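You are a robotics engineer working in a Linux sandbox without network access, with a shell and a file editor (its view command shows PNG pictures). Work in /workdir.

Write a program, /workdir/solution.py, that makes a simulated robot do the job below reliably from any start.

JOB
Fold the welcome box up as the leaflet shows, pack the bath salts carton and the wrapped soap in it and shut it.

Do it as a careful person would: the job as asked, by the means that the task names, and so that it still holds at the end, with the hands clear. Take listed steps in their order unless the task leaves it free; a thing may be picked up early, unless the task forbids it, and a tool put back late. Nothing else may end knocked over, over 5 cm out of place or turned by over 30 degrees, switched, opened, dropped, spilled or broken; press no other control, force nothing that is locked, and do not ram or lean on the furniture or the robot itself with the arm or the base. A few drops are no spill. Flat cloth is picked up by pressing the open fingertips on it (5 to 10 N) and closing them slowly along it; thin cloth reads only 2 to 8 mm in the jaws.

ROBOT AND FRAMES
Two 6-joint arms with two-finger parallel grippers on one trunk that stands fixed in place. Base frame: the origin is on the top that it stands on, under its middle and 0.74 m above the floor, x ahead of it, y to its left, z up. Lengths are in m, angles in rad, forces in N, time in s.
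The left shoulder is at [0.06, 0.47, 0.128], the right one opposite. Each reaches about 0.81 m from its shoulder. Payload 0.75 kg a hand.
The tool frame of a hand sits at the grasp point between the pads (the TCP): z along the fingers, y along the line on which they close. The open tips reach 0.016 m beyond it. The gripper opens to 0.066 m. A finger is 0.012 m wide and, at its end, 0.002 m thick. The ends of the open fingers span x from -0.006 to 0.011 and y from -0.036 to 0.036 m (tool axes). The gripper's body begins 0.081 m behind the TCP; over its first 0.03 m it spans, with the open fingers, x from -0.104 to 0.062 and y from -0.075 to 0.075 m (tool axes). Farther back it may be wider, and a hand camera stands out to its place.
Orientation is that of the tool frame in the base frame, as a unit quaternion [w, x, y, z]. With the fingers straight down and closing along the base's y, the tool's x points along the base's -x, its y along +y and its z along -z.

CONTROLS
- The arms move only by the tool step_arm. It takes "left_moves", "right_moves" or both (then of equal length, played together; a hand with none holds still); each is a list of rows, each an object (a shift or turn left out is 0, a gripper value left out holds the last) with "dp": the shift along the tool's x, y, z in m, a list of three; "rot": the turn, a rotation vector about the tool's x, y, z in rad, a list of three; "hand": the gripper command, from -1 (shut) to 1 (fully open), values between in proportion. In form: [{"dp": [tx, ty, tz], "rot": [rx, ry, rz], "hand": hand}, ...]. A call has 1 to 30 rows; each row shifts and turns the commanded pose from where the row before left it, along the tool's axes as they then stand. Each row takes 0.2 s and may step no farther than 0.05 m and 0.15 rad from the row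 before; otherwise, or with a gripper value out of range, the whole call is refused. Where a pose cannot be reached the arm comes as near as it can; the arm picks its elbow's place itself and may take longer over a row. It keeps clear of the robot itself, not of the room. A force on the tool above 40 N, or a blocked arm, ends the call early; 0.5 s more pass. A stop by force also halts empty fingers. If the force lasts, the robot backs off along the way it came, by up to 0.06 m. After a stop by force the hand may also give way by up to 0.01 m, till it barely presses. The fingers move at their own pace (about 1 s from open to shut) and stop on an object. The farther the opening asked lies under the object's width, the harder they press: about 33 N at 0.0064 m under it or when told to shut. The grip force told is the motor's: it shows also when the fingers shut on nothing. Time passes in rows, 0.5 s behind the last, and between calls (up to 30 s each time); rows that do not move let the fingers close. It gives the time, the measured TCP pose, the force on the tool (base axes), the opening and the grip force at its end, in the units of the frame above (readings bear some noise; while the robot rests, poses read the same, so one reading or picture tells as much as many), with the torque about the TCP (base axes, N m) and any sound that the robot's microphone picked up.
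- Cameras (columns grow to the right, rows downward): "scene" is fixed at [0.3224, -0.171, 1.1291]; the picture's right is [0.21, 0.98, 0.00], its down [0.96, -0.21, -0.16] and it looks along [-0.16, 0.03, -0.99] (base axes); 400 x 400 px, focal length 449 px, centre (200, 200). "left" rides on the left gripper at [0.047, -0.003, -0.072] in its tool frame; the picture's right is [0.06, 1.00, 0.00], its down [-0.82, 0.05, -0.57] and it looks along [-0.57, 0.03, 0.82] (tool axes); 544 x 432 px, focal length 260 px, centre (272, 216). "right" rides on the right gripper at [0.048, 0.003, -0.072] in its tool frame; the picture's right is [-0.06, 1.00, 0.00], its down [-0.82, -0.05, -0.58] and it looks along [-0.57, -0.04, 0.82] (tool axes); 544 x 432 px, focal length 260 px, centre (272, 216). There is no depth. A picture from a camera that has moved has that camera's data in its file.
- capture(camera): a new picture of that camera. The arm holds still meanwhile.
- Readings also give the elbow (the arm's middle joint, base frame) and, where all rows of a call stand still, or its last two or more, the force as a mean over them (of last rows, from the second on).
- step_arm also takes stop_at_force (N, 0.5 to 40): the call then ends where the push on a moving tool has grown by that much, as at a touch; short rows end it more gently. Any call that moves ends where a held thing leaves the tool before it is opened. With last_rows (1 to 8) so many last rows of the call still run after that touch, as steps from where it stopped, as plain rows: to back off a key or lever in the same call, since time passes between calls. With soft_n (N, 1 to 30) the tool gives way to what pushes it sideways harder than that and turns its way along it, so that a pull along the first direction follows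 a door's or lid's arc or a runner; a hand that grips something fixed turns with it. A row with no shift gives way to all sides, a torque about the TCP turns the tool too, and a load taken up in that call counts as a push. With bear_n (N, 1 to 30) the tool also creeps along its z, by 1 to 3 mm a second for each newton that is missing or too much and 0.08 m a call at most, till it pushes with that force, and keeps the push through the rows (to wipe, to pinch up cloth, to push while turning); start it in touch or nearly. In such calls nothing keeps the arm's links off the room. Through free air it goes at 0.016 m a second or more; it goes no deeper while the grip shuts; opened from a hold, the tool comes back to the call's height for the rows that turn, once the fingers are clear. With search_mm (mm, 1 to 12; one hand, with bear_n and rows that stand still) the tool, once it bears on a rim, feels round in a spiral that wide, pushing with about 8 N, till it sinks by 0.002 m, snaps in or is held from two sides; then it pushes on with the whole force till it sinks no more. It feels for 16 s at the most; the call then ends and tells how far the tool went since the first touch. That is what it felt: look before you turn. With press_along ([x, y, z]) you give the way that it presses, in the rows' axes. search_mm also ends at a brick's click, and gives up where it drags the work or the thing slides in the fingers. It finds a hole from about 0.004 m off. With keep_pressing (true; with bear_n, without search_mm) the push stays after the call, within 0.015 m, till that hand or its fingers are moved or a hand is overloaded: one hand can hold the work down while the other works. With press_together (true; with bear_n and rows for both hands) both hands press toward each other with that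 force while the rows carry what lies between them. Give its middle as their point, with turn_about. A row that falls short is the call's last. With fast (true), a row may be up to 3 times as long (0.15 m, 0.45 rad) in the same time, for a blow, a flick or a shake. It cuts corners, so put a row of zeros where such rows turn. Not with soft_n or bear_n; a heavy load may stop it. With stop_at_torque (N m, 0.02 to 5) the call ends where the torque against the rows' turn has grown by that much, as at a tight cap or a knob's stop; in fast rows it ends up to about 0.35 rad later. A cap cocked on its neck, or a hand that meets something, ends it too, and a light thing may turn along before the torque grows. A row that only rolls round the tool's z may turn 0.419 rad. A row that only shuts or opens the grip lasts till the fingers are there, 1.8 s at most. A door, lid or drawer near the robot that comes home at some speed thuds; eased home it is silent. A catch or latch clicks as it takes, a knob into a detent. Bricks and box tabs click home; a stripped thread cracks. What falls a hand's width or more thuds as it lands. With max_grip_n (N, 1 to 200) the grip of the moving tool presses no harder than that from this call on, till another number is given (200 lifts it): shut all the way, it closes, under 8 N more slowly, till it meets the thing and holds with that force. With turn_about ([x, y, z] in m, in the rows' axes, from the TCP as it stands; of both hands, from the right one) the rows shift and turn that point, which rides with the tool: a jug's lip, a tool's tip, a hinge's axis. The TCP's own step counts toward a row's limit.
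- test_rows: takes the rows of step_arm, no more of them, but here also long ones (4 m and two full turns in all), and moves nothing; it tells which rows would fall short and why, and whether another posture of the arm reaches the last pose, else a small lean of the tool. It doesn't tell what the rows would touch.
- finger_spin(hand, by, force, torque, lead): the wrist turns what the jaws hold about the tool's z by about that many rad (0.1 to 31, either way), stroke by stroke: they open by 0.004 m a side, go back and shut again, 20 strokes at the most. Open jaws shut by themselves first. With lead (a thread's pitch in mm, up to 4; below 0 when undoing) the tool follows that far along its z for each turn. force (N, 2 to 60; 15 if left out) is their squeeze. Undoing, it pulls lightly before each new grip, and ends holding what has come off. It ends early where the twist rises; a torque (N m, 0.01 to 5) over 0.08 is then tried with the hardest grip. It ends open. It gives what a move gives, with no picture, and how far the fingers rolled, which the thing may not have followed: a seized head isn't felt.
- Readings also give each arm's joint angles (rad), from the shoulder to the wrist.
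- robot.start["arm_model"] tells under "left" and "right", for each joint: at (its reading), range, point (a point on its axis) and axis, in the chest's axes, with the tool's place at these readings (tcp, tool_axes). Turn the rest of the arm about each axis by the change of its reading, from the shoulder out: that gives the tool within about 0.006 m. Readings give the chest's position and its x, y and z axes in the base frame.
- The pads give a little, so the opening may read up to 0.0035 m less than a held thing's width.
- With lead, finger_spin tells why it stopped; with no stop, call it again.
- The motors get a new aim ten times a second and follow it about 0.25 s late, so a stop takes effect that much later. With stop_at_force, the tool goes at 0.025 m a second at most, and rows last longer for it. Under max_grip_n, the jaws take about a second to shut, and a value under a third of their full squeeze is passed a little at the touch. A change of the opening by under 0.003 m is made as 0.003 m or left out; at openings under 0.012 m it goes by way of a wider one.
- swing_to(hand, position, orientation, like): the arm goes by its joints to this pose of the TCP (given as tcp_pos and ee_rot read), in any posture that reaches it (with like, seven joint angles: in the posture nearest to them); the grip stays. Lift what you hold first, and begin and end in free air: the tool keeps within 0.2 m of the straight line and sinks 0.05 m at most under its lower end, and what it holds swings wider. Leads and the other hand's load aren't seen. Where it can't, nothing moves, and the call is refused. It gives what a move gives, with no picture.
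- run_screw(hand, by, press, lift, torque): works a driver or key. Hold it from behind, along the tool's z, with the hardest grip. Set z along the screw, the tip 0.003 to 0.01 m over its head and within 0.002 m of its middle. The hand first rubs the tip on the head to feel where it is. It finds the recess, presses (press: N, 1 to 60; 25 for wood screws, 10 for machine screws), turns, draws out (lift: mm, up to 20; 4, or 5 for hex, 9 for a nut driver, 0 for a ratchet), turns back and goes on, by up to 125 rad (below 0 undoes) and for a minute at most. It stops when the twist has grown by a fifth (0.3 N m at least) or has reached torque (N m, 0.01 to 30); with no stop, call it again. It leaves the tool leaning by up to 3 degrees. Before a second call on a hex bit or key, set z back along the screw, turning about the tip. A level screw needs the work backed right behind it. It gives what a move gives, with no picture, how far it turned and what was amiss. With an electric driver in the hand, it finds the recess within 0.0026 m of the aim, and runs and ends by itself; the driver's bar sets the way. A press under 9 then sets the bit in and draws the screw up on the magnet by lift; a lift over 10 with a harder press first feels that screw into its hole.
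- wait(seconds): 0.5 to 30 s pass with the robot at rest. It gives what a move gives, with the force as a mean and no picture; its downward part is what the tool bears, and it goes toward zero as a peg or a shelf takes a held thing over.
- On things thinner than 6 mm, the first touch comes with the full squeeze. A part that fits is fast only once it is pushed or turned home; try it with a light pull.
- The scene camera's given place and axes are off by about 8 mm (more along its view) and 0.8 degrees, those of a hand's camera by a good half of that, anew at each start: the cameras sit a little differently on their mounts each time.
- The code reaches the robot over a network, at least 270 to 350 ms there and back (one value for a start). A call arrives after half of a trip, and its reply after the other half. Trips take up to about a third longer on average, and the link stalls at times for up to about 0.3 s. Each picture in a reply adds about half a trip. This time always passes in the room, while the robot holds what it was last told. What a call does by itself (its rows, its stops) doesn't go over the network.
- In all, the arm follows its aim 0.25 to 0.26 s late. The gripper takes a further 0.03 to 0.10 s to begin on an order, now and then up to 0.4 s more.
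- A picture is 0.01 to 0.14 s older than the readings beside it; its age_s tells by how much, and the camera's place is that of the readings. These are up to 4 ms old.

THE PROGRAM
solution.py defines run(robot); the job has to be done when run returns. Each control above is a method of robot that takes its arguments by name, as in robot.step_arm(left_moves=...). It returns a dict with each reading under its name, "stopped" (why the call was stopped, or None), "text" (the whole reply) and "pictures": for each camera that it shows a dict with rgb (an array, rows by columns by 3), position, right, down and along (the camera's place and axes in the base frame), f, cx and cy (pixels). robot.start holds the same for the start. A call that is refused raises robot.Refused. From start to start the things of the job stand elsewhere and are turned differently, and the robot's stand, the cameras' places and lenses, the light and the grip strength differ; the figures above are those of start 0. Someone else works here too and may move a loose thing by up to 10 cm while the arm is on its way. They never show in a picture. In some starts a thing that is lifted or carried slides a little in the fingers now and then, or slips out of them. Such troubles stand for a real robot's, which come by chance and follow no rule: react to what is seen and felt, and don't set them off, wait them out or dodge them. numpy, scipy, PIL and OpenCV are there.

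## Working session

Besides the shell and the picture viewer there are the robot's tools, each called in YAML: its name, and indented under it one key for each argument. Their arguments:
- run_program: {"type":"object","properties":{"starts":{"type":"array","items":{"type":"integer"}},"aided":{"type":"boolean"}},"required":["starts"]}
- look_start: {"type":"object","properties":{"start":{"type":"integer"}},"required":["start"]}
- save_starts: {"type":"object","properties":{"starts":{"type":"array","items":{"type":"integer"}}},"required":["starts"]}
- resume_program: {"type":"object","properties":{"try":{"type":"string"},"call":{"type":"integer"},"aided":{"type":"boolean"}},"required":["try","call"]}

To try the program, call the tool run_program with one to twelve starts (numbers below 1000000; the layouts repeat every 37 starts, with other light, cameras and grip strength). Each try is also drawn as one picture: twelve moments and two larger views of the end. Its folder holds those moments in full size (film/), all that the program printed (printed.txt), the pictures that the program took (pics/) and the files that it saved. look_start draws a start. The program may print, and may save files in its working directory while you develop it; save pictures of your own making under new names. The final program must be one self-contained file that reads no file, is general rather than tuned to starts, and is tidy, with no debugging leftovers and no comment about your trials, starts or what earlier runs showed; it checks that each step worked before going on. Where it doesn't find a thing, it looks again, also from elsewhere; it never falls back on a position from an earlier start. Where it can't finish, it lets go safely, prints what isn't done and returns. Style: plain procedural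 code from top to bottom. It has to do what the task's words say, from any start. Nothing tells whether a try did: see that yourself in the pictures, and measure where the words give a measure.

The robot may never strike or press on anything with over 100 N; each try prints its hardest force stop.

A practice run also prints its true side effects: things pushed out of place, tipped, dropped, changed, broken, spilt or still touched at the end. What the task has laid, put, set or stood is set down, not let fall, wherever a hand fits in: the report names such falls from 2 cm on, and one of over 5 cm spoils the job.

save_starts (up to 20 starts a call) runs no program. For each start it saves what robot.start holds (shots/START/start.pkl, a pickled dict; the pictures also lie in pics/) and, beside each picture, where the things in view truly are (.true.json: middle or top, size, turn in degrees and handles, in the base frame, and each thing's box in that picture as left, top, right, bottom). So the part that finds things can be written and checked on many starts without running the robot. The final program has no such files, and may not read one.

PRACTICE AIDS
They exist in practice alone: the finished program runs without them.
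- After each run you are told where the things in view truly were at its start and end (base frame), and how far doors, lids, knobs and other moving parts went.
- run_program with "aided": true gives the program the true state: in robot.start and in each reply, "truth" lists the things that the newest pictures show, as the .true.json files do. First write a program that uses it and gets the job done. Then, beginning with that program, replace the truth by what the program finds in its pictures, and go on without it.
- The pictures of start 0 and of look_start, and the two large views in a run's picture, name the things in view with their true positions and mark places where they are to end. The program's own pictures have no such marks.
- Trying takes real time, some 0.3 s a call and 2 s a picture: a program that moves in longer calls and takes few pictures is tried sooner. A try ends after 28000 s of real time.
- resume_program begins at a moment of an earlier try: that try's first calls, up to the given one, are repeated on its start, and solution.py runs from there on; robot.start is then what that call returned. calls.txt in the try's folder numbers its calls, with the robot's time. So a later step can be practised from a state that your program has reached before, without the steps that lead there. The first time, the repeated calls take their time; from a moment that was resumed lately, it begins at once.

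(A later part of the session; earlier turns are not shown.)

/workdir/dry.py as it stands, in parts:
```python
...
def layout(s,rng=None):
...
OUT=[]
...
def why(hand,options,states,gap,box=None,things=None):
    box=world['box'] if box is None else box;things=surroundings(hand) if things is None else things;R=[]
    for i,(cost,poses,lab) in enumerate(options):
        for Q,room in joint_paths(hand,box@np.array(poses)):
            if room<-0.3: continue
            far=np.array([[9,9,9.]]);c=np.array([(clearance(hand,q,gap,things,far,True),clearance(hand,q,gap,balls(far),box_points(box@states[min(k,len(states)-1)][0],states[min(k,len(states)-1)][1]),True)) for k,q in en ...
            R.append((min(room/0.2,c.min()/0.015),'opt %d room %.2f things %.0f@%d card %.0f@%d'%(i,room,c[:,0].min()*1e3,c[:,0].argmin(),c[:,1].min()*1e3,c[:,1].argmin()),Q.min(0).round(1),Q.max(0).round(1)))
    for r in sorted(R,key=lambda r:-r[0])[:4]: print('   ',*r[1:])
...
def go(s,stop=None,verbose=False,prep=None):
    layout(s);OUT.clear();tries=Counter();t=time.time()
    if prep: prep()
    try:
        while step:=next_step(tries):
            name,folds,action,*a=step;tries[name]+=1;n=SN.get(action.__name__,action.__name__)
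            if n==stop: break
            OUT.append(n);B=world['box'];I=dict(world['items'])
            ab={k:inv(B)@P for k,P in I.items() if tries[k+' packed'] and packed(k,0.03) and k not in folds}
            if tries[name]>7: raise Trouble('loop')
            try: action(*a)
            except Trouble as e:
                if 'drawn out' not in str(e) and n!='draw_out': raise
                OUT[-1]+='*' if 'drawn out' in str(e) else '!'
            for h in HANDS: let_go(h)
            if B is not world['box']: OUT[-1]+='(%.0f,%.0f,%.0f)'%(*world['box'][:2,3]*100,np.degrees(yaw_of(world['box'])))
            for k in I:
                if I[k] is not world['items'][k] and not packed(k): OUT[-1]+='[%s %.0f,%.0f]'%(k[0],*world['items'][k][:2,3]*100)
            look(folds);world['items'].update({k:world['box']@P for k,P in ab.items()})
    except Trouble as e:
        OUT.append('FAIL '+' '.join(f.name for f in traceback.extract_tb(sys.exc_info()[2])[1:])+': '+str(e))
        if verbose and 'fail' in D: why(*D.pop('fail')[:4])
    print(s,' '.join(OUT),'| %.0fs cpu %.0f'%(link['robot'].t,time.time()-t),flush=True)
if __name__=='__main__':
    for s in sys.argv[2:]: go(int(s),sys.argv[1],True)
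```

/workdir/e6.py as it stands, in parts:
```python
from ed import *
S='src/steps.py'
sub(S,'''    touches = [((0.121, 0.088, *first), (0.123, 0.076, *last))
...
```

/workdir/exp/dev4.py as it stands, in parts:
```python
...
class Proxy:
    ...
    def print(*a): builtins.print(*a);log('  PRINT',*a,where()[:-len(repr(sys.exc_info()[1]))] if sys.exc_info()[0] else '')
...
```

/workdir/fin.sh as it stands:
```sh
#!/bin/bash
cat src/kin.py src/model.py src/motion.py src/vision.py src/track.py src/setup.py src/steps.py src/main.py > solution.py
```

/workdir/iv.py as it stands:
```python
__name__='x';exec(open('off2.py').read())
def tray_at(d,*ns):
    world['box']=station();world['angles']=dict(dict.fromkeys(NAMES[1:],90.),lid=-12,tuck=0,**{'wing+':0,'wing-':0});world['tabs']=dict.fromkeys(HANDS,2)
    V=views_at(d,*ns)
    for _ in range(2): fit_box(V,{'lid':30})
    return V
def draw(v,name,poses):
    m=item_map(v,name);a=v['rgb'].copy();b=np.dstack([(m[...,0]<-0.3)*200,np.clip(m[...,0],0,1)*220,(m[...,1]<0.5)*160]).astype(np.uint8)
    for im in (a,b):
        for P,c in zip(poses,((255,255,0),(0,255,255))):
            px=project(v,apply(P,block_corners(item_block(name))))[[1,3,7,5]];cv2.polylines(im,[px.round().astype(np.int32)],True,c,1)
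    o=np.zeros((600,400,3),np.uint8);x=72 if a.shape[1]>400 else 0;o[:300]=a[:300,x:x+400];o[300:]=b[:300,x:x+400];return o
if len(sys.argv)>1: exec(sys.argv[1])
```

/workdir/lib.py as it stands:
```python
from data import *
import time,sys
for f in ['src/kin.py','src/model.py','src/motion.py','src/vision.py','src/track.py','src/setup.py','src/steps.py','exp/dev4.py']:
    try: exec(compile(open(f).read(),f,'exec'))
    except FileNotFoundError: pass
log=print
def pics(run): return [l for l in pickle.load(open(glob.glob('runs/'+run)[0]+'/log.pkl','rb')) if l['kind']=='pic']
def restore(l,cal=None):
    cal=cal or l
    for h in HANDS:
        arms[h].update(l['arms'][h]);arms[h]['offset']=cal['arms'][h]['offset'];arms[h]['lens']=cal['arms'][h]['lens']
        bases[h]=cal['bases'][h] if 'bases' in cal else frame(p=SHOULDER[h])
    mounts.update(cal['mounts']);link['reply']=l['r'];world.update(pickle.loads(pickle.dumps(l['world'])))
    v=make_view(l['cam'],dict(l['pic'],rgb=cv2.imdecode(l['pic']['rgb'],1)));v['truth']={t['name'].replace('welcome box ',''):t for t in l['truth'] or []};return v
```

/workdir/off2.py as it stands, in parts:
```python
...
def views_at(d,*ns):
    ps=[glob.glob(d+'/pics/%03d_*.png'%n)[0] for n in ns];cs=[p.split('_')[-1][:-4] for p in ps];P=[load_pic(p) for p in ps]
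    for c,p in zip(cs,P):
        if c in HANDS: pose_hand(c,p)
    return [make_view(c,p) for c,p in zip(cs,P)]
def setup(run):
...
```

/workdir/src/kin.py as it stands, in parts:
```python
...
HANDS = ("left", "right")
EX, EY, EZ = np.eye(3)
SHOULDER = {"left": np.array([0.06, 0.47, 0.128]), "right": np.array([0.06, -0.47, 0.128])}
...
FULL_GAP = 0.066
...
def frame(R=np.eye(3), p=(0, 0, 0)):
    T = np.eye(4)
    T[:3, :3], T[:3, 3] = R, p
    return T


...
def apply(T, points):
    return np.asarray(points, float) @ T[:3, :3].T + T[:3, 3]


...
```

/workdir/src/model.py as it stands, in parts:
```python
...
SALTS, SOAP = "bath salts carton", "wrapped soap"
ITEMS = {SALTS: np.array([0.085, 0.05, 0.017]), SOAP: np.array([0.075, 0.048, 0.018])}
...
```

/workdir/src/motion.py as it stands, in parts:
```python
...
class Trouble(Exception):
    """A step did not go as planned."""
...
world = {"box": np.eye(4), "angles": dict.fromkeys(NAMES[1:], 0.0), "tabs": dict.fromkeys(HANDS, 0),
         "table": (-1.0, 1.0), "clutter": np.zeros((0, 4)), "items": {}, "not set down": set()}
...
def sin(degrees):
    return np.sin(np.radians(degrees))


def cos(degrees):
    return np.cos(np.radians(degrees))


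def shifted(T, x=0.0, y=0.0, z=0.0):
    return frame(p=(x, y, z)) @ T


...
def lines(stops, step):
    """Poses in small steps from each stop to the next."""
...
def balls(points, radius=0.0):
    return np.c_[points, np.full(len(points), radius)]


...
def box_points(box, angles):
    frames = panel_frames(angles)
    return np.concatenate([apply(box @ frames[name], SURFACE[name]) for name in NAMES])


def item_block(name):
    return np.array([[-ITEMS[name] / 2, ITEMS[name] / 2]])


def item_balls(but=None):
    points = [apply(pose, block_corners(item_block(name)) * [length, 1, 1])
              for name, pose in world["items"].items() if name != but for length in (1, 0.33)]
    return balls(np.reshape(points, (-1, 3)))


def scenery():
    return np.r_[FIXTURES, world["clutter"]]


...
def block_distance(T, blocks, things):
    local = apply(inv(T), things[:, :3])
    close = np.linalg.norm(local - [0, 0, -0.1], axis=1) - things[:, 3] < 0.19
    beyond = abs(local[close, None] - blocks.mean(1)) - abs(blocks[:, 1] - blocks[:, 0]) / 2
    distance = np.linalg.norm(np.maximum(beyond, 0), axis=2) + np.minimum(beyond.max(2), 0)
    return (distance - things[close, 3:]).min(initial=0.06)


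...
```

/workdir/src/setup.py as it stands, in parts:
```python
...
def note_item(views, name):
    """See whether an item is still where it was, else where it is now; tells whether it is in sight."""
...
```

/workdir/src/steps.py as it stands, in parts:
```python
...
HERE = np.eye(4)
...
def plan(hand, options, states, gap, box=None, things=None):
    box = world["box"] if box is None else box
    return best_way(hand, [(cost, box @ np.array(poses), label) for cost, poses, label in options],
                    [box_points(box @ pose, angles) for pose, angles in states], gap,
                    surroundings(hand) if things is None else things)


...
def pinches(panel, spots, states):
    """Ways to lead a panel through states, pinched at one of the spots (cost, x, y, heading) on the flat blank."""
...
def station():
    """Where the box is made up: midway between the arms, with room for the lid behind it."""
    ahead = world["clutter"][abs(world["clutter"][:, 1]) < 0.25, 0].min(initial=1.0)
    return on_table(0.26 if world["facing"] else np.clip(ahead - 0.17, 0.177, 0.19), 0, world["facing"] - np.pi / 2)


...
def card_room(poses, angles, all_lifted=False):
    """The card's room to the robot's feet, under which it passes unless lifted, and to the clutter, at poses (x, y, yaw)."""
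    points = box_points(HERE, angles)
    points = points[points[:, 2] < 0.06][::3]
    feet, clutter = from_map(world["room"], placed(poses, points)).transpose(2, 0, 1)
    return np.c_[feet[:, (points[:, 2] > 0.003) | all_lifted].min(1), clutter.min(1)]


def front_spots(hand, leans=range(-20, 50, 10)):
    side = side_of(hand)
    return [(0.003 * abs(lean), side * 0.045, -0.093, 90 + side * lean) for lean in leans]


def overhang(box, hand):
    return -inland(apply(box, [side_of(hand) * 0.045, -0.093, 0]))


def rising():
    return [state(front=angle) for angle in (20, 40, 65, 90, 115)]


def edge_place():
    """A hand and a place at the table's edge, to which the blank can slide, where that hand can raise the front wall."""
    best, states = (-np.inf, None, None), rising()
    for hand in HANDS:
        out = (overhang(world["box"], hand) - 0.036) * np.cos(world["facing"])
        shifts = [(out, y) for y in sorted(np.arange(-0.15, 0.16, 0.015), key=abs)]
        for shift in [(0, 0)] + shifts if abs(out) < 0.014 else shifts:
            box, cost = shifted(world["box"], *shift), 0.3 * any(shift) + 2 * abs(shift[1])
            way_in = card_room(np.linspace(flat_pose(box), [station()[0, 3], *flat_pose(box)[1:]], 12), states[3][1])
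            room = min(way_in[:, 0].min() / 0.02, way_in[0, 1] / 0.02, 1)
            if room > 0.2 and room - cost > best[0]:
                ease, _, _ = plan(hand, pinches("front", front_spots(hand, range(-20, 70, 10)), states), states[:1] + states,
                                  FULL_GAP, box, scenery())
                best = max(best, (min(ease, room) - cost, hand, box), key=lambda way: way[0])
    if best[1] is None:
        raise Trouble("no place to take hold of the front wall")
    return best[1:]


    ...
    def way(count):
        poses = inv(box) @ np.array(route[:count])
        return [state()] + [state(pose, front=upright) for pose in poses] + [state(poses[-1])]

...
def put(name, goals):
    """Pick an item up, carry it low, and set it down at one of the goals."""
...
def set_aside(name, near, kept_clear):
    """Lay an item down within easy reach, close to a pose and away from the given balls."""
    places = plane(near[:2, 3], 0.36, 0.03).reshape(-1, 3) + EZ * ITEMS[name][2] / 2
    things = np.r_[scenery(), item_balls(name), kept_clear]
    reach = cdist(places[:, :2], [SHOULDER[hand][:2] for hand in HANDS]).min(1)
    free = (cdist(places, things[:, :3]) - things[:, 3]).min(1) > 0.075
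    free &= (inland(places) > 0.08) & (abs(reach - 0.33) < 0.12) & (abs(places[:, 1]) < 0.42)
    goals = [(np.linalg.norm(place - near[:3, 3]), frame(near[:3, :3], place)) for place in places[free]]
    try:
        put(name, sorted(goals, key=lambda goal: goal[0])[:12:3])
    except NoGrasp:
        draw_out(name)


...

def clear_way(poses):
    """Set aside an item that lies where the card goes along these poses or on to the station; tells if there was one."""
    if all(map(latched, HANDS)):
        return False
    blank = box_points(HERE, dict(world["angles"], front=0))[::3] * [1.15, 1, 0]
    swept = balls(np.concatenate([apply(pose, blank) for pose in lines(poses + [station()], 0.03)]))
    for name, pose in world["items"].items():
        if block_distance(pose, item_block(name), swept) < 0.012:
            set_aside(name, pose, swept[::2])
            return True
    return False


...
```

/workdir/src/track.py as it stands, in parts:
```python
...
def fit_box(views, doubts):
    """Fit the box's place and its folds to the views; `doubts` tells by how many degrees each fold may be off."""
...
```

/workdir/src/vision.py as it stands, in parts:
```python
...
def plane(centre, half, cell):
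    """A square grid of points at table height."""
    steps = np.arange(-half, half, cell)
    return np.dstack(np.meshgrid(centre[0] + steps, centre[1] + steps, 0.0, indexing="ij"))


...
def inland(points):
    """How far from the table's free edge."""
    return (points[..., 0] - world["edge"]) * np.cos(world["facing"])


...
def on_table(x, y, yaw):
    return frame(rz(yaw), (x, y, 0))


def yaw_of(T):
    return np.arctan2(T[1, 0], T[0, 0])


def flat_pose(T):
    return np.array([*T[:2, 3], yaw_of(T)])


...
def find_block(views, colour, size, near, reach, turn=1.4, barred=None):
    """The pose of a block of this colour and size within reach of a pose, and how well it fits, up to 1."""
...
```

```bash
cd /workdir && cat > t342.py <<'E'
__name__='x';exec(open('iv.py').read())
d=setup('098_start342')
f=lambda P:np.round(flat_pose(P)*[1,1,57.3],3)
print('box',f(world['box']),{k:f(v) for k,v in world['items'].items()},world['edge'])
P0=world['items'][SALTS]
world['items'][SALTS]=frame(P0[:3,:3],(0.262,-0.321,P0[2,3]))
rows=[]
for ns in ((108,109,110),(139,140,142),(148,149,150)):
    V=views_at(d,*ns);fit_box(V,{})
    k=world['items'][SALTS]
    seen,fit=find_block(V,SALTS,ITEMS[SALTS],k,0.14)
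    print(ns,'box',f(world['box']),'seen',f(seen),fit,'known',find_block(V,SALTS,ITEMS[SALTS],k,0.003,0)[1])
    for n in ITEMS: note_item(V,n)
    print({k:f(v) for k,v in world['items'].items()})
    rows.append(np.hstack([draw(v,SALTS,[k,seen]) for v in V]))
    hand,goal=edge_place();print(hand,f(goal))
    blank = box_points(HERE, dict(world["angles"], front=0))[::3] * [1.15, 1, 0]
    swept = balls(np.concatenate([apply(pose, blank) for pose in lines([world['box'],goal] + [station()], 0.03)]))
    print('swept y',swept[:,1].min(),{n:block_distance(p,item_block(n),swept) for n,p in world['items'].items()})
Image.fromarray(np.vstack(rows[:2])).save('v/a.png')
E
python3 t342.py
```

```text
Traceback (most recent call last):
  File "/workdir/t342.py", line 2, in <module>
    d=setup('098_start342')
  File "<string>", line 19, in setup
  File "/workdir/data.py", line 2, in start
    def start(s): return pickle.load(open(f'shots/{s}/start.pkl','rb'))
                                     ~~~~^^^^^^^^^^^^^^^^^^^^^^^^^^^^^
FileNotFoundError: [Errno 2] No such file or directory: 'shots/342/start.pkl'
```

save_starts:
  starts: [342]

```text
shots/342: start.pkl, pics/000_scene.true.json, pics/000_right.true.json, pics/000_left.true.json
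```

```bash
cd /workdir; python3 t342.py
```

```text
box [ 0.238  0.017 89.921] {'bath salts carton': array([  0.264,  -0.17 , -13.465]), 'wrapped soap': array([ 0.054, -0.134, 11.782])} 0.42999999999999994
(108, 109, 110) box [ 0.237  0.016 89.732] seen [   0.242   -0.33  -104.358] 0.55803573 known 0.500558
{'bath salts carton': array([  0.262,  -0.321, -13.465]), 'wrapped soap': array([ 0.054, -0.134, 11.782])}
right [ 0.373 -0.134 89.732]
swept y -0.36782077648882217 {'bath salts carton': 0.0, 'wrapped soap': 0.0}
(139, 140, 142) box [ 0.237  0.016 89.921] seen [   0.245   -0.329 -100.991] 0.55161357 known 0.48732215
{'bath salts carton': array([  0.262,  -0.321, -13.465]), 'wrapped soap': array([-0.006, -0.194, 15.149])}
left [ 0.373  0.166 89.921]
swept y -0.233795 {'bath salts carton': 0.05300346805262029, 'wrapped soap': 0.0399000197994936}
(148, 149, 150) box [ 0.237  0.015 89.921] seen [   0.242   -0.33  -104.358] 0.56208146 known 0.48447976
{'bath salts carton': array([  0.262,  -0.321, -13.465]), 'wrapped soap': array([-0.006, -0.194, 15.149])}
right [ 0.373 -0.135 89.921]
swept y -0.3684371212410588 {'bath salts carton': 0.0, 'wrapped soap': 0.0268774850130165}
```

```bash
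cd /workdir && cat >> t342.py <<'E'
states=rising()
for hand in HANDS:
    out=(overhang(world["box"], hand) - 0.036) * np.cos(world["facing"]);r=[]
    for y in np.arange(-0.15,0.16,0.03):
        box=shifted(world['box'],out,y)
        ease, _, _ = plan(hand, pinches("front", front_spots(hand, range(-20, 70, 10)), states), states[:1] + states,FULL_GAP, box, scenery())
        r.append('%.2f:%.2f'%(y,ease))
    print(hand,*r)
name=SALTS;near=world['items'][name]
places = plane(near[:2, 3], 0.36, 0.03).reshape(-1, 3) + EZ * ITEMS[name][2] / 2
things = np.r_[scenery(), item_balls(name), swept[::2]]
reach = cdist(places[:, :2], [SHOULDER[hand][:2] for hand in HANDS]).min(1)
room=(cdist(places, things[:, :3]) - things[:, 3]).min(1)
for lim in (0.42,0.5,0.6):
    free=(room>0.075)&(inland(places) > 0.08) & (abs(reach - 0.33) < 0.12) & (abs(places[:, 1]) < lim)
    print(lim,places[free][:,:2].round(2).tolist())
E
python3 t342.py | tail -6; python3 -c "
import pickle;E=pickle.load(open('edges.pkl','rb'));print({k:round(float(v),3) if v else v for k,v in E.items()})"
```

```text
swept y -0.3684371212410588 {'bath salts carton': 0.0, 'wrapped soap': 0.0268774850130165}
left -0.15:-inf -0.12:-inf -0.09:-inf -0.06:-inf -0.03:-0.11 0.00:-0.11 0.03:-0.11 0.06:-0.11 0.09:-0.01 0.12:0.12 0.15:0.21
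right -0.15:0.21 -0.12:0.08 -0.09:-0.10 -0.06:-0.10 -0.03:-0.11 0.00:-0.11 0.03:-inf 0.06:-inf 0.09:-inf 0.12:-inf 0.15:-inf
0.42 [[0.26, -0.41]]
0.5 [[0.26, -0.41], [0.29, -0.47], [0.29, -0.44], [0.32, -0.47], [0.32, -0.44]]
0.6 [[0.23, -0.59], [0.26, -0.59], [0.26, -0.56], [0.26, -0.53], [0.26, -0.41], [0.29, -0.59], [0.29, -0.56], [0.29, -0.53], [0.29, -0.5], [0.29, -0.47], [0.29, -0.44], [0.32, -0.59], [0.32, -0.56], [0.32, -0.53], [0.32, -0.5], [0.32, -0.47], [0.32, -0.44]]
{0: 0.39, 1: -0.089, 2: -0.101, 3: -0.088, 4: 0.422, 5: -0.076, 6: -0.086, 7: 0.381, 8: -0.089, 9: 0.441, 10: -0.093, 11: -0.082, 12: 0.371, 13: 0.346, 14: -0.085, 15: 0.371, 16: 0.345, 17: 0.369, 18: -0.082, 19: 0.396, 20: -0.079, 21: -0.076, 22: -0.086, 23: 0.39, 24: -0.079, 25: -0.077, 26: -0.078, 27: -0.099, 28: -0.083, 29: -0.076, 30: -0.121, 31: -0.077, 32: -0.078, 33: -0.084, 34: 0.338, 35: -0.069, 36: -0.083}
```

```bash
cd /workdir && cat ed.py && python3 - <<'E'
p='src/steps.py';s=open(p).read()
def sub(a,b):
    global s
    assert s.count(a)==1,(s.count(a),a)
    s=s.replace(a,b)
sub('''                best = max(best, (min(ease, room) - cost, hand, box), key=lambda way: way[0])
    if best[1] is None:
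        raise Trouble("no place''','''                cost += 0.1 * len(in_the_way([world["box"], box]))
                best = max(best, (min(ease, room) - cost, hand, box), key=lambda way: way[0])
    if best[1] is None:
        raise Trouble("no place''')
sub('''def clear_way(poses):
    """Set aside an item that lies where the card goes along these poses or on to the station; tells if there was one."""
    if all(map(latched, HANDS)):
        return False
    blank = box_points(HERE, dict(world["angles"], front=0))[::3] * [1.15, 1, 0]
    swept = balls(np.concatenate([apply(pose, blank) for pose in lines(poses + [station()], 0.03)]))
    for name, pose in world["items"].items():
        if block_distance(pose, item_block(name), swept) < 0.012:
            set_aside(name, pose, swept[::2])
            return True
    return False
''','''def swept_by(poses):
    """Where the card goes along these poses and on to the station."""
    blank = box_points(HERE, dict(world["angles"], front=0))[::3] * [1.15, 1, 0]
    return balls(np.concatenate([apply(pose, blank) for pose in lines(poses + [station()], 0.03)]))


def in_the_way(poses):
    return [name for name, pose in world["items"].items() if block_distance(pose, item_block(name), swept_by(poses)) < 0.012]


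def clear_way(poses):
    """Set aside an item that lies in the flat card's way; tells if there was one."""
    names = [] if all(map(latched, HANDS)) else in_the_way(poses)
    if names:
        set_aside(names[0], world["items"][names[0]], swept_by(poses)[::2])
    return bool(names)
''')
sub('''(abs(places[:, 1]) < 0.42)
    goals = [(np.linalg.norm(place - near[:3, 3]), frame(near[:3, :3], place)) for place in places[free]]
    try:
        put(name, sorted(goals, key=lambda goal: goal[0])[:12:3])
''','''(abs(places[:, 1]) < 0.44)
    goals = [(np.linalg.norm(place - near[:3, 3]), frame(near[:3, :3], place)) for place in places[free]]
    goals.sort(key=lambda goal: goal[0])
    try:
        put(name, goals[:12:3] + goals[12:36:12])
''')
open(p,'w').write(s)
E
cat > db.py <<'E'
import sys
A=sys.argv[1:];src=open('dry.py').read();exec(src[:src.index("if __name__")].replace("tries[name]>7","tries[name]>14"))
nrng=np.random.default_rng(5)
def fit_box(*a): world['box']=world['box']@on_table(*nrng.normal(0,[0.0012,0.0012,0.004]))
for s in map(int,A[1:]):
    rng=np.random.default_rng(s)
    def prep():
        world['edge']+=rng.normal(0,0.004)
        for k in range(50*(s>=37)):
            a,d=rng.uniform(0,360),rng.uniform(0.05,0.1);B=shifted(world['box'],d*cos(a),d*sin(a));P=box_points(B,world['angles'])
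            if card_room(flat_pose(B)[None],world['angles'],True)[0,1]>0.005 and inland(B[:3,3])>0.05 and all(block_distance(p,item_block(n),balls(P))>0.003 for n,p in world['items'].items()): world['box']=B;break
        OUT.append('#%d@%.0f,%.0f,%.0f'%(s,*world['box'][:2,3]*100,np.degrees(yaw_of(world['box']))))
    go(s%37,A[0],False,prep)
E
nproc; export OMP_NUM_THREADS=1 OPENBLAS_NUM_THREADS=1; (python3 db.py SF 9 $(seq 37 2 73) > v/db0.txt 2>&1 &) ; (python3 db.py SF 4 $(seq 38 2 73) > v/db1.txt 2>&1 &); sleep 330; cut -c1-220 v/db0.txt v/db1.txt
```

```text
def sub(path,a,b):
    s=open(path).read();assert s.count(a)>=1,(path,a);open(path,'w').write(s.replace(a,b,1))
def cut(path,a,b,new):
    s=open(path).read();i=s.index(a);j=s.index(b,i+1) if b else len(s);open(path,'w').write(s[:i]+new+s[j:])
2
9 #9@24,2,90 RF[b 26,-32] RF[w -1,-19] RF(38,2,90) RF FB C(26,0,90) | 241s cpu 22
0 #37@24,-1,121 RF(37,-1,121) RF FB C(26,0,90) | 179s cpu 3
2 #39@0,-22,-58 RF[b 32,22] RF[w 24,32] RF(-8,-20,-58) RF FB(7,-16,-118) FB C(19,0,-90) | 310s cpu 21
4 #41@34,-0,103 RF[w 0,-19] RF(37,6,103) RF FB C(26,0,90) | 221s cpu 9
6 #43@12,-6,-76 RF[w 35,36] RF(-4,-19,-76) RF FB(7,-16,-118) FB C(19,0,-90) | 286s cpu 16
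8 #45@5,-25,-61 RF[b 4,26] RF[w 32,22] RF(-7,-20,-61) RF FB(7,-16,-118) FB C(19,0,-90) | 325s cpu 17
10 #47@16,-19,-127 RF[b 5,22] RF[w 33,23] RF(-3,-21,-128) RF FB(7,-16,-118) FB C(19,0,-90) | 275s cpu 25
12 #49@30,4,98 RF(32,4,98) RF FB(34,5,98) C(26,0,90) | 186s cpu 5
14 #51@8,-13,-65 RF[b 32,27] RF[w 29,39] RF(-6,-17,-64) RF FB(7,-16,-118) FB C(19,0,-90) | 334s cpu 21
16 #53@22,12,111 RF[b -0,-19] RF(31,12,111) RF FB(32,13,110) C(26,0,90) | 205s cpu 6
18 #55@11,-20,-96 RF[b 1,20] RF[w 33,23] RF(-2,-21,-95) RF FB(7,-15,-118) FB C(19,0,-90) | 338s cpu 28
20 #57@1,-19,-125 RF[w 32,24] RF(-1,-20,-125) RF FB(7,-15,-118) FB C(19,0,-90) | 227s cpu 13
22 #59@14,-29,-124 RF[b 33,22] RF(-2,-22,-124) RF FB(7,-15,-118) FB C(19,0,-90) | 252s cpu 14
24 #61@13,-23,-89 RF[b 32,22] RF[w 25,31] RF(-3,-21,-89) RF FB(7,-15,-118) FB C(19,0,-90) | 328s cpu 22
26 #63@6,-15,-85 RF[b 22,33] RF[w 32,24] RF(-2,-21,-85) RF FB(7,-16,-118) FB C(19,0,-90) | 323s cpu 24
28 #65@-1,-22,-95 RF[b 2,20] RF[w 32,23] RF FB(6,-15,-118) FB C(18,0,-90) | 293s cpu 26
30 #67@0,-9,-124 RF[b 6,26] RF[w 31,23] RF(-6,-21,-124) RF FB(6,-14,-118) FB C(18,-0,-90) | 309s cpu 25
32 #69@3,-26,-111 RF[b 4,21] RF[w 32,24] RF(-1,-25,-110) RF FB(7,-15,-118) FB C(19,0,-90) | 345s cpu 25
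34 #71@23,11,76 RF(29,2,76) RF FB(31,5,74) C(26,0,90) | 168s cpu 6
4 #4@30,8,103 RF[w 0,-19] RF(37,23,103) RF FB C(26,0,90) | 216s cpu 7
1 #38@5,-22,-110 RF[b 1,19] RF[w 32,22] RF(-2,-20,-110) RF FB(7,-15,-118) FB C(19,0,-90) | 285s cpu 25
3 #40@0,-29,-115 RF[b 27,30] RF[w 2,21] RF(-3,-22,-115) RF FB(7,-15,-118) FB C(19,0,-90) | 289s cpu 25
5 #42@-1,-17,-105 RF[b 34,24] RF[w 28,33] RF(-1,-23,-105) RF FB(7,-15,-118) FB C(19,0,-90) | 357s cpu 24
7 #44@22,13,110 RF[b 14,-25] RF[w -2,-16] RF(35,15,110) RF FB C(26,0,90) | 234s cpu 17
9 #46@21,7,90 RF[b 26,-32] RF[w -1,-19] RF(38,7,90) RF FB C(26,0,90) | 233s cpu 19
11 #48@2,-25,-118 RF[b 25,30] RF[w 38,34] RF(-2,-22,-118) RF FB(7,-15,-118) FB C(19,0,-90) | 288s cpu 22
13 #50@22,1,56 RF[b 22,-32] RF[w 5,-24] RF(33,1,56) RF FB C(26,0,90) | 239s cpu 13
15 #52@30,3,79 RF(32,-6,79) RF FB(34,-6,78) C(26,0,90) | 185s cpu 5
17 #54@28,14,77 RF[b 13,-26] RF[w -1,-18] RF(30,14,78) RF FB <3:23>4:28> C(26,0,90) | 240s cpu 20
19 #56@30,18,119 RF[b 24,-32] RF[w 12,-22] RF(37,18,119) RF FB C(26,0,90) | 236s cpu 19
21 #58@11,-21,-119 RF[b 21,31] RF[w 33,24] RF(-1,-22,-119) RF FB(7,-15,-118) FB C(19,0,-90) | 271s cpu 27
23 #60@31,3,119 RF[w -0,-19] RF(36,3,119) RF FB C(26,0,90) | 197s cpu 8
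25 #62@6,-29,-59 RF[b 1,25] RF[w 24,32] RF(-6,-19,-59) RF FB(7,-16,-118) FB C(19,0,-90) | 333s cpu 21
27 #64@6,-21,-58 RF[b 34,23] RF[w 30,34] RF(-8,-20,-58) RF FB(7,-16,-118) FB C(19,0,-90) | 310s cpu 19
29 #66@6,-22,-108 RF[b 1,20] RF[w 30,26] RF(-1,-25,-108) RF FB(7,-16,-118) FB C(18,0,-90) | 378s cpu 30
31 #68@-1,-28,-89 RF[b 34,23] RF[w 24,31] RF(-1,-20,-89) RF FB(7,-15,-114) FB C(19,0,-90) | 357s cpu 24
```

```bash
cd /workdir && cat sm.sh lg.sh; for d in runs/*; do s=${d##*start}; if [ $((s%37)) = 9 -o $((s%37)) = 4 ]; then echo -n "$d "; fi; done; echo; for d in runs/0[789]*; do s=${d##*start}; if [ $((s%37)) = 9 ]; then echo "== $d"; grep -n "front wall up" -A1 $d/printed.txt | cut -c1-150 | tail -6; fi; done; tail -n 3 v/db0.txt v/db1.txt | cut -c1-200
```

```text
#!/bin/bash
# sm.sh RUN : one line of steps per start + troubles
for d in runs/$1*; do echo "== ${d:5} $(grep -o '#[0-9]* [a-z +-]* t=' $d/log.txt | sed -E 's/#[0-9]* //;s/ t=//;s/ (left|right)$//;s/front wall up/RF/;s/back wall up/FB/;s/box between the arms/C/;s/front square/FS/;s/front ear/fe/;s/back ear/be/;s/side wall/S/;s/bath salts carton (p|f).*/\1B/;s/wrapped soap (p|f).*/\1W/;s/wing crease/w/;s/wing/q/;s/lid shut/L/' | tr '\n' ' ') $(grep -o 't=[0-9]*' $d/log.txt | tail -1)"; grep -E "PRINT|Error|Trouble|REFUSED|  ! |stopped$" $d/log.txt | grep -vE "held thing left the tool; the c|click, click" | cut -c1-150 | head -${2:-8}; done
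#!/bin/bash
# lg.sh RUNPREFIX [lines]
r=${1:-$(ls runs | tail -1 | cut -c1-3)}; for d in runs/$r*; do echo "== $d"; cut -c1-220 $d/log.txt | tail -${2:-80}; done
runs/054_start9 runs/055_start4 runs/055_start9 runs/056_start9 runs/067_start41 runs/067_start46 runs/068_start78 runs/068_start83 runs/081_start226 runs/081_start231 runs/088_start263 runs/089_start305 runs/096_start4 runs/097_start4 runs/098_start337 runs/098_start342 
== runs/081_start231
== runs/089_start305
== runs/098_start342
9:front wall up: no room to draw the bath salts carton out
10:front wall up: no room to draw the bath salts carton out
11:front wall up: no room to draw the bath salts carton out
12:front wall up: no room to draw the bath salts carton out
13:Giving up: the step 'front wall up' keeps failing.
14-Not done: folding the box up, packing the bath salts carton, packing the wrapped soap, shutting the box.
==> v/db0.txt <==
30 #67@0,-9,-124 RF[b 6,26] RF[w 31,23] RF(-6,-21,-124) RF FB(6,-14,-118) FB C(18,-0,-90) | 309s cpu 25
32 #69@3,-26,-111 RF[b 4,21] RF[w 32,24] RF(-1,-25,-110) RF FB(7,-15,-118) FB C(19,0,-90) | 345s cpu 25
34 #71@23,11,76 RF(29,2,76) RF FB(31,5,74) C(26,0,90) | 168s cpu 6

==> v/db1.txt <==
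27 #64@6,-21,-58 RF[b 34,23] RF[w 30,34] RF(-8,-20,-58) RF FB(7,-16,-118) FB C(19,0,-90) | 310s cpu 19
29 #66@6,-22,-108 RF[b 1,20] RF[w 30,26] RF(-1,-25,-108) RF FB(7,-16,-118) FB C(18,0,-90) | 378s cpu 30
31 #68@-1,-28,-89 RF[b 34,23] RF[w 24,31] RF(-1,-20,-89) RF FB(7,-15,-114) FB C(19,0,-90) | 357s cpu 24
```

```bash
cd /workdir && for d in runs/067_start46 runs/068_start83 runs/081_start231; do echo == $d; grep -A6 "front wall up" $d/log.txt | cut -c1-170 | tail -22; done; tail -n 2 v/db0.txt v/db1.txt | cut -c1-200; ps aux | grep db.py | head -3
```

```text
== runs/067_start46
63 #0 front wall up t=90 cpu=6 p22
81   look 0.52 (239,16,90) err(-0,-0,-0) F=0/0
81 #1 front wall up t=120 cpu=12 p27
99   look 0.53 (239,16,89) err(-0,-0,-0) F=0/0
99 #2 front wall up t=149 cpu=16 p32
109   ! ['stopped in row 9 (right hand): the force on the tool passed its limit at 50 N (the reading']
112   PRINT front wall up: stopped in row 9 (right hand): the force on the tool passed its limit at 50 N (the readings are from after the stop); the commanded pose is now
119   look 0.53 (239,16,89) err(-0,-0,-0) F=0/0
119 #3 front wall up t=192 cpu=19 p37
141   look 0.49 (358,-106,90) err(-2,-0,-0) F=3/0 be+=4/0 r-=3/-0 i-=-4/0
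141 #4 front wall up t=224 cpu=23 p42
163   look 0.55 (370,-150,89) err(0,-0,0) F=2/0 i-=-5/0
163 #5 front wall up t=256 cpu=25 p47
179   look 0.54 (370,-149,89) err(-0,1,-0) F=56/55 r+=-5/-0 i-=-4/0
179 #6 back wall up t=286 cpu=28 p52
217   look 0.51 (370,-150,89) err(1,0,-0) F=58 B=63 w+=4/1 i-=-4/0
217 #7 box between the arms t=357 cpu=33 p57
234   look 0.49 (260,-0,90) err(0,-1,0) i-=-4/0
234 #8 front left t=387 cpu=36 p62
== runs/068_start83
65 #0 front wall up t=93 cpu=14 p22
83   look 0.53 (237,16,90) err(0,0,-0) F=0/0
83 #1 front wall up t=131 cpu=21 p27
104   look 0.55 (237,16,90) err(0,0,-0) F=0/0
104 #2 front wall up t=165 cpu=25 p32
134   look 0.53 (359,134,91) err(0,0,0) F=0/0
134 #3 front wall up t=213 cpu=39 p40
156   look 0.53 (373,166,91) err(-1,-0,0) F=0/0
156 #4 front wall up t=250 cpu=43 p45
177   look 0.54 (373,166,92) err(-0,1,-0) F=55/55
177 #5 back wall up t=290 cpu=47 p50
214   look 0.48 (372,166,92) err(-1,1,0) F=58 B=65
214 #6 box between the arms t=364 cpu=53 p55
231   look 0.48 (262,1,90) err(0,0,-0)
231 #7 front left t=399 cpu=58 p60
== runs/081_start231
63 #0 front wall up t=92 cpu=14 p22
82   look 0.54 (238,16,90) err(-0,0,-0) F=0/0
82 #1 front wall up t=134 cpu=22 p27
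101   look 0.55 (237,15,90) err(-0,1,0) F=0/0
101 #2 front wall up t=165 cpu=27 p32
123   look 0.48 (358,136,90) err(4,0,0) F=0/0
123 #3 front wall up t=198 cpu=30 p37
144   look 0.55 (370,155,90) err(-0,-0,0) F=0/0
144 #4 front wall up t=228 cpu=33 p42
165   look 0.56 (370,155,91) err(0,1,-0) F=55/56
165 #5 back wall up t=270 cpu=37 p47
200   look 0.53 (370,155,91) err(-0,0,0) F=58 B=67
200 #6 box between the arms t=340 cpu=41 p52
217   look 0.54 (260,-2,90) err(-0,0,-0)
217 #7 front left t=371 cpu=43 p57
==> v/db0.txt <==
32 #69@3,-26,-111 RF[b 4,21] RF[w 32,24] RF(-1,-25,-110) RF FB(7,-15,-118) FB C(19,0,-90) | 345s cpu 25
34 #71@23,11,76 RF(29,2,76) RF FB(31,5,74) C(26,0,90) | 168s cpu 6

==> v/db1.txt <==
29 #66@6,-22,-108 RF[b 1,20] RF[w 30,26] RF(-1,-25,-108) RF FB(7,-16,-118) FB C(18,0,-90) | 378s cpu 30
31 #68@-1,-28,-89 RF[b 34,23] RF[w 24,31] RF(-1,-20,-89) RF FB(7,-15,-114) FB C(19,0,-90) | 357s cpu 24
agent    18375  0.0  0.0   4320  2640 ?        S    00:55   0:00 grep db.py
```

```bash
cd /workdir && cat > t343.py <<'E'
src=open('dry.py').read();exec(src[:src.index("if __name__")])
layout(9);world['edge']=0.43;world['table']=[-1.57,0.43]
states=rising();hand='left'
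out=(overhang(world["box"], hand) - 0.036) * np.cos(world["facing"])
for y in (0,0.15):
  box=shifted(world['box'],out,y)
  for lean in (30,40,50,60):
    print(y,lean);why(hand, pinches("front", front_spots(hand,[lean]), states), states[:1] + states,FULL_GAP, box, scenery())
E
python3 t343.py | cut -c1-200; sleep 45; tail -n 2 v/db0.txt v/db1.txt | cut -c1-200
```

```text
0 30
    opt 0 room -0.25 things 1@1 card 1@1 [-0.8  0.2  0.2 -1.2  0.3 -2.7] [-0.4  1.5  1.9 -0.2  2.1 -1.9]
    opt 1 room -0.25 things -1@1 card -1@1 [-0.8  0.2  0.2 -1.2  0.3  0.4] [-0.4  1.5  1.9 -0.2  2.1  1.2]
    opt 1 room -0.29 things -1@1 card -1@1 [-0.8  0.2  0.2  2.  -2.1 -2.7] [-0.4  1.5  1.9  2.9 -0.3 -2. ]
    opt 0 room -0.29 things 1@1 card 1@1 [-0.8  0.2  0.2  2.  -2.1  0.4] [-0.4  1.5  1.9  2.9 -0.3  1.2]
0 40
    opt 0 room -0.25 things 25@1 card 25@1 [-0.8  0.2  0.2 -1.3  0.3 -2.7] [-0.4  1.5  2.  -0.9  2.  -1. ]
    opt 0 room -0.25 things 25@1 card 25@1 [-0.8  0.2  0.2  1.8 -2.   0.4] [-0.4  1.5  2.   2.3 -0.3  2.2]
    opt 1 room -0.25 things 22@1 card 14@1 [-0.8  0.2  0.2 -1.3  0.3  0.4] [-0.4  1.5  2.  -0.8  2.   2.1]
    opt 1 room -0.25 things 22@1 card 14@1 [-0.8  0.2  0.2  1.9 -2.  -2.7] [-0.4  1.5  2.   2.3 -0.3 -1. ]
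0 50
    opt 0 room -0.12 things 10@5 card 10@5 [-0.7  0.3  0.4 -1.8  0.4 -2.6] [-0.3  1.3  2.1 -1.1  1.8 -0.4]
    opt 0 room -0.12 things 10@5 card 10@5 [-0.7  0.3  0.4  1.3 -1.8  0.6] [-0.3  1.3  2.1  2.1 -0.4  2.7]
    opt 1 room -0.20 things 32@5 card 10@4 [-0.7  0.3  0.3 -1.8  0.4  0.5] [-0.4  1.4  2.1 -1.1  1.8  2.7]
    opt 1 room -0.20 things 32@5 card 10@4 [-0.7  0.3  0.3  1.3 -1.8 -2.7] [-0.4  1.4  2.1  2.1 -0.4 -0.4]
0 60
    opt 1 room 0.09 things 19@5 card 1@3 [-0.6  0.3  0.9 -2.   0.7  0.8] [-0.3  1.1  2.1 -1.3  1.6  2.9]
    opt 1 room 0.09 things 19@5 card 1@3 [-0.6  0.3  0.9  1.2 -1.6 -2.3] [-0.3  1.1  2.1  1.8 -0.7 -0.2]
    opt 0 room 0.11 things -15@5 card -15@5 [-0.6  0.4  1.   1.2 -1.6  0.8] [-0.3  1.1  2.1  1.8 -0.7  2.9]
    opt 0 room 0.11 things -15@5 card -15@5 [-0.6  0.4  1.  -2.   0.7 -2.3] [-0.3  1.1  2.1 -1.3  1.6 -0.2]
0.15 30
    opt 0 room -0.25 things 34@5 card 34@5 [-0.5 -0.   0.2 -1.1  0.3 -2.6] [-0.2  1.4  2.3 -0.6  2.3 -1. ]
    opt 1 room -0.25 things 34@5 card 33@3 [-0.5 -0.   0.2 -1.1  0.3  0.6] [-0.2  1.4  2.3 -0.6  2.3  2.1]
0.15 40
    opt 0 room -0.11 things 32@5 card 32@5 [-0.4  0.   0.4 -1.5  0.5 -2.5] [-0.1  1.3  2.3 -0.8  2.2 -0.5]
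    opt 1 room -0.18 things 33@5 card 21@4 [-0.4  0.   0.3 -1.5  0.5  0.6] [-0.1  1.4  2.3 -0.8  2.2  2.6]
0.15 50
    opt 0 room 0.10 things 10@5 card 10@5 [-0.3  0.1  0.9 -1.7  0.7 -2.2] [-0.1  1.1  2.3 -1.   2.  -0.2]
    opt 1 room 0.08 things 32@5 card 10@3 [-0.3  0.1  0.9 -1.7  0.7  0.9] [-0.1  1.1  2.3 -1.   2.   2.9]
    opt 0 room -0.13 things 10@5 card 10@5 [-0.3  0.1  0.9  1.5 -2.   0.9] [-0.1  1.1  2.3  2.1 -0.7  2.9]
    opt 1 room -0.13 things 32@5 card 10@3 [-0.3  0.1  0.9  1.5 -2.  -2.3] [-0.1  1.1  2.3  2.1 -0.7 -0.3]
0.15 60
    opt 1 room 0.04 things 19@5 card 1@2 [-0.2  0.2  1.2 -1.7  0.9  1. ] [-0.1  1.   2.3 -1.2  1.8  3. ]
    opt 1 room 0.01 things 19@5 card 1@2 [-0.2  0.2  1.2  1.4 -1.8 -2.1] [-0.1  1.   2.3  2.  -0.9 -0.1]
    opt 0 room 0.21 things -15@5 card -15@5 [-0.2  0.3  1.2 -1.7  0.9 -2.1] [-0.1  1.   2.3 -1.2  1.8 -0.1]
    opt 0 room 0.02 things -15@5 card -15@5 [-0.2  0.3  1.2  1.4 -1.8  1. ] [-0.1  1.   2.3  2.  -0.9  3. ]
==> v/db0.txt <==
34 #71@23,11,76 RF(29,2,76) RF FB(31,5,74) C(26,0,90) | 168s cpu 6
36 #73@7,-15,-73 RF[b 35,30] RF[w 22,32] RF(-5,-19,-73) RF FB(7,-16,-118) FB C(19,0,-90) | 321s cpu 21

==> v/db1.txt <==
33 #70@2,-23,-113 RF[b 1,18] RF[w 34,24] RF(-2,-22,-113) RF FB(7,-15,-118) FB C(19,0,-90) | 284s cpu 25
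35 #72@6,-8,-87 RF[w 22,31] RF(-2,-20,-87) RF FB(7,-16,-118) FB C(19,0,-90) | 291s cpu 17
```

```bash
cd /workdir && python3 - <<'E'
from ed import *
sub('src/steps.py','''    return [(0.003 * abs(lean), side * 0.045, -0.093, 90 + side * lean) for lean in leans]''','''    return [(0.003 * abs(lean) + 0.1 * (lean > 50), side * 0.045, -0.093, 90 + side * lean) for lean in leans]''')
E
export OMP_NUM_THREADS=1 OPENBLAS_NUM_THREADS=1; (python3 db.py w 9 18 30 > v/db0.txt 2>&1 &); python3 t342.py | grep -E "^(left|right) \[|swept"; python3 db.py w 0 6; sleep 20; cut -c1-200 v/db0.txt; ./fin.sh; awk 'length>128' solution.py | wc -l; python3 -m pyflakes solution.py 2>&1 | head; cp solution.py old/solution_099.py; rm -rf old/src_099; cp -r src old/src_099; md5sum solution.py
```

```text
left [ 0.373  0.166 89.732]
swept y -0.233795 {'bath salts carton': 0.05300346805262029, 'wrapped soap': 0.0}
left [ 0.373  0.166 89.921]
swept y -0.233795 {'bath salts carton': 0.05300346805262029, 'wrapped soap': 0.0399000197994936}
left [ 0.373  0.165 89.921]
swept y -0.233795 {'bath salts carton': 0.05300346805262029, 'wrapped soap': 0.03966045006341132}
0 #0@18,-3,121 RF(37,-3,121) RF FB C(26,0,90) SF fe be fe be S(26,-0,89) S P P | 713s cpu 10
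6 #6@13,-13,-76 RF[w 35,36] RF(-4,-20,-76) RF FB(7,-16,-118) FB C(19,0,-90) SF fe be fe be S(19,0,-90) S P P | 835s cpu 23
9 #9@24,2,90 RF[b 26,-32] RF[w -1,-19] RF(38,2,90) RF l-0.20 FB C(26,0,90) SF fe be fe be S(26,-0,89) S P P | 772s cpu 29
0
python3.13: No module named pyflakes
f261c66178e761332f644c62039cfdb2  solution.py
```

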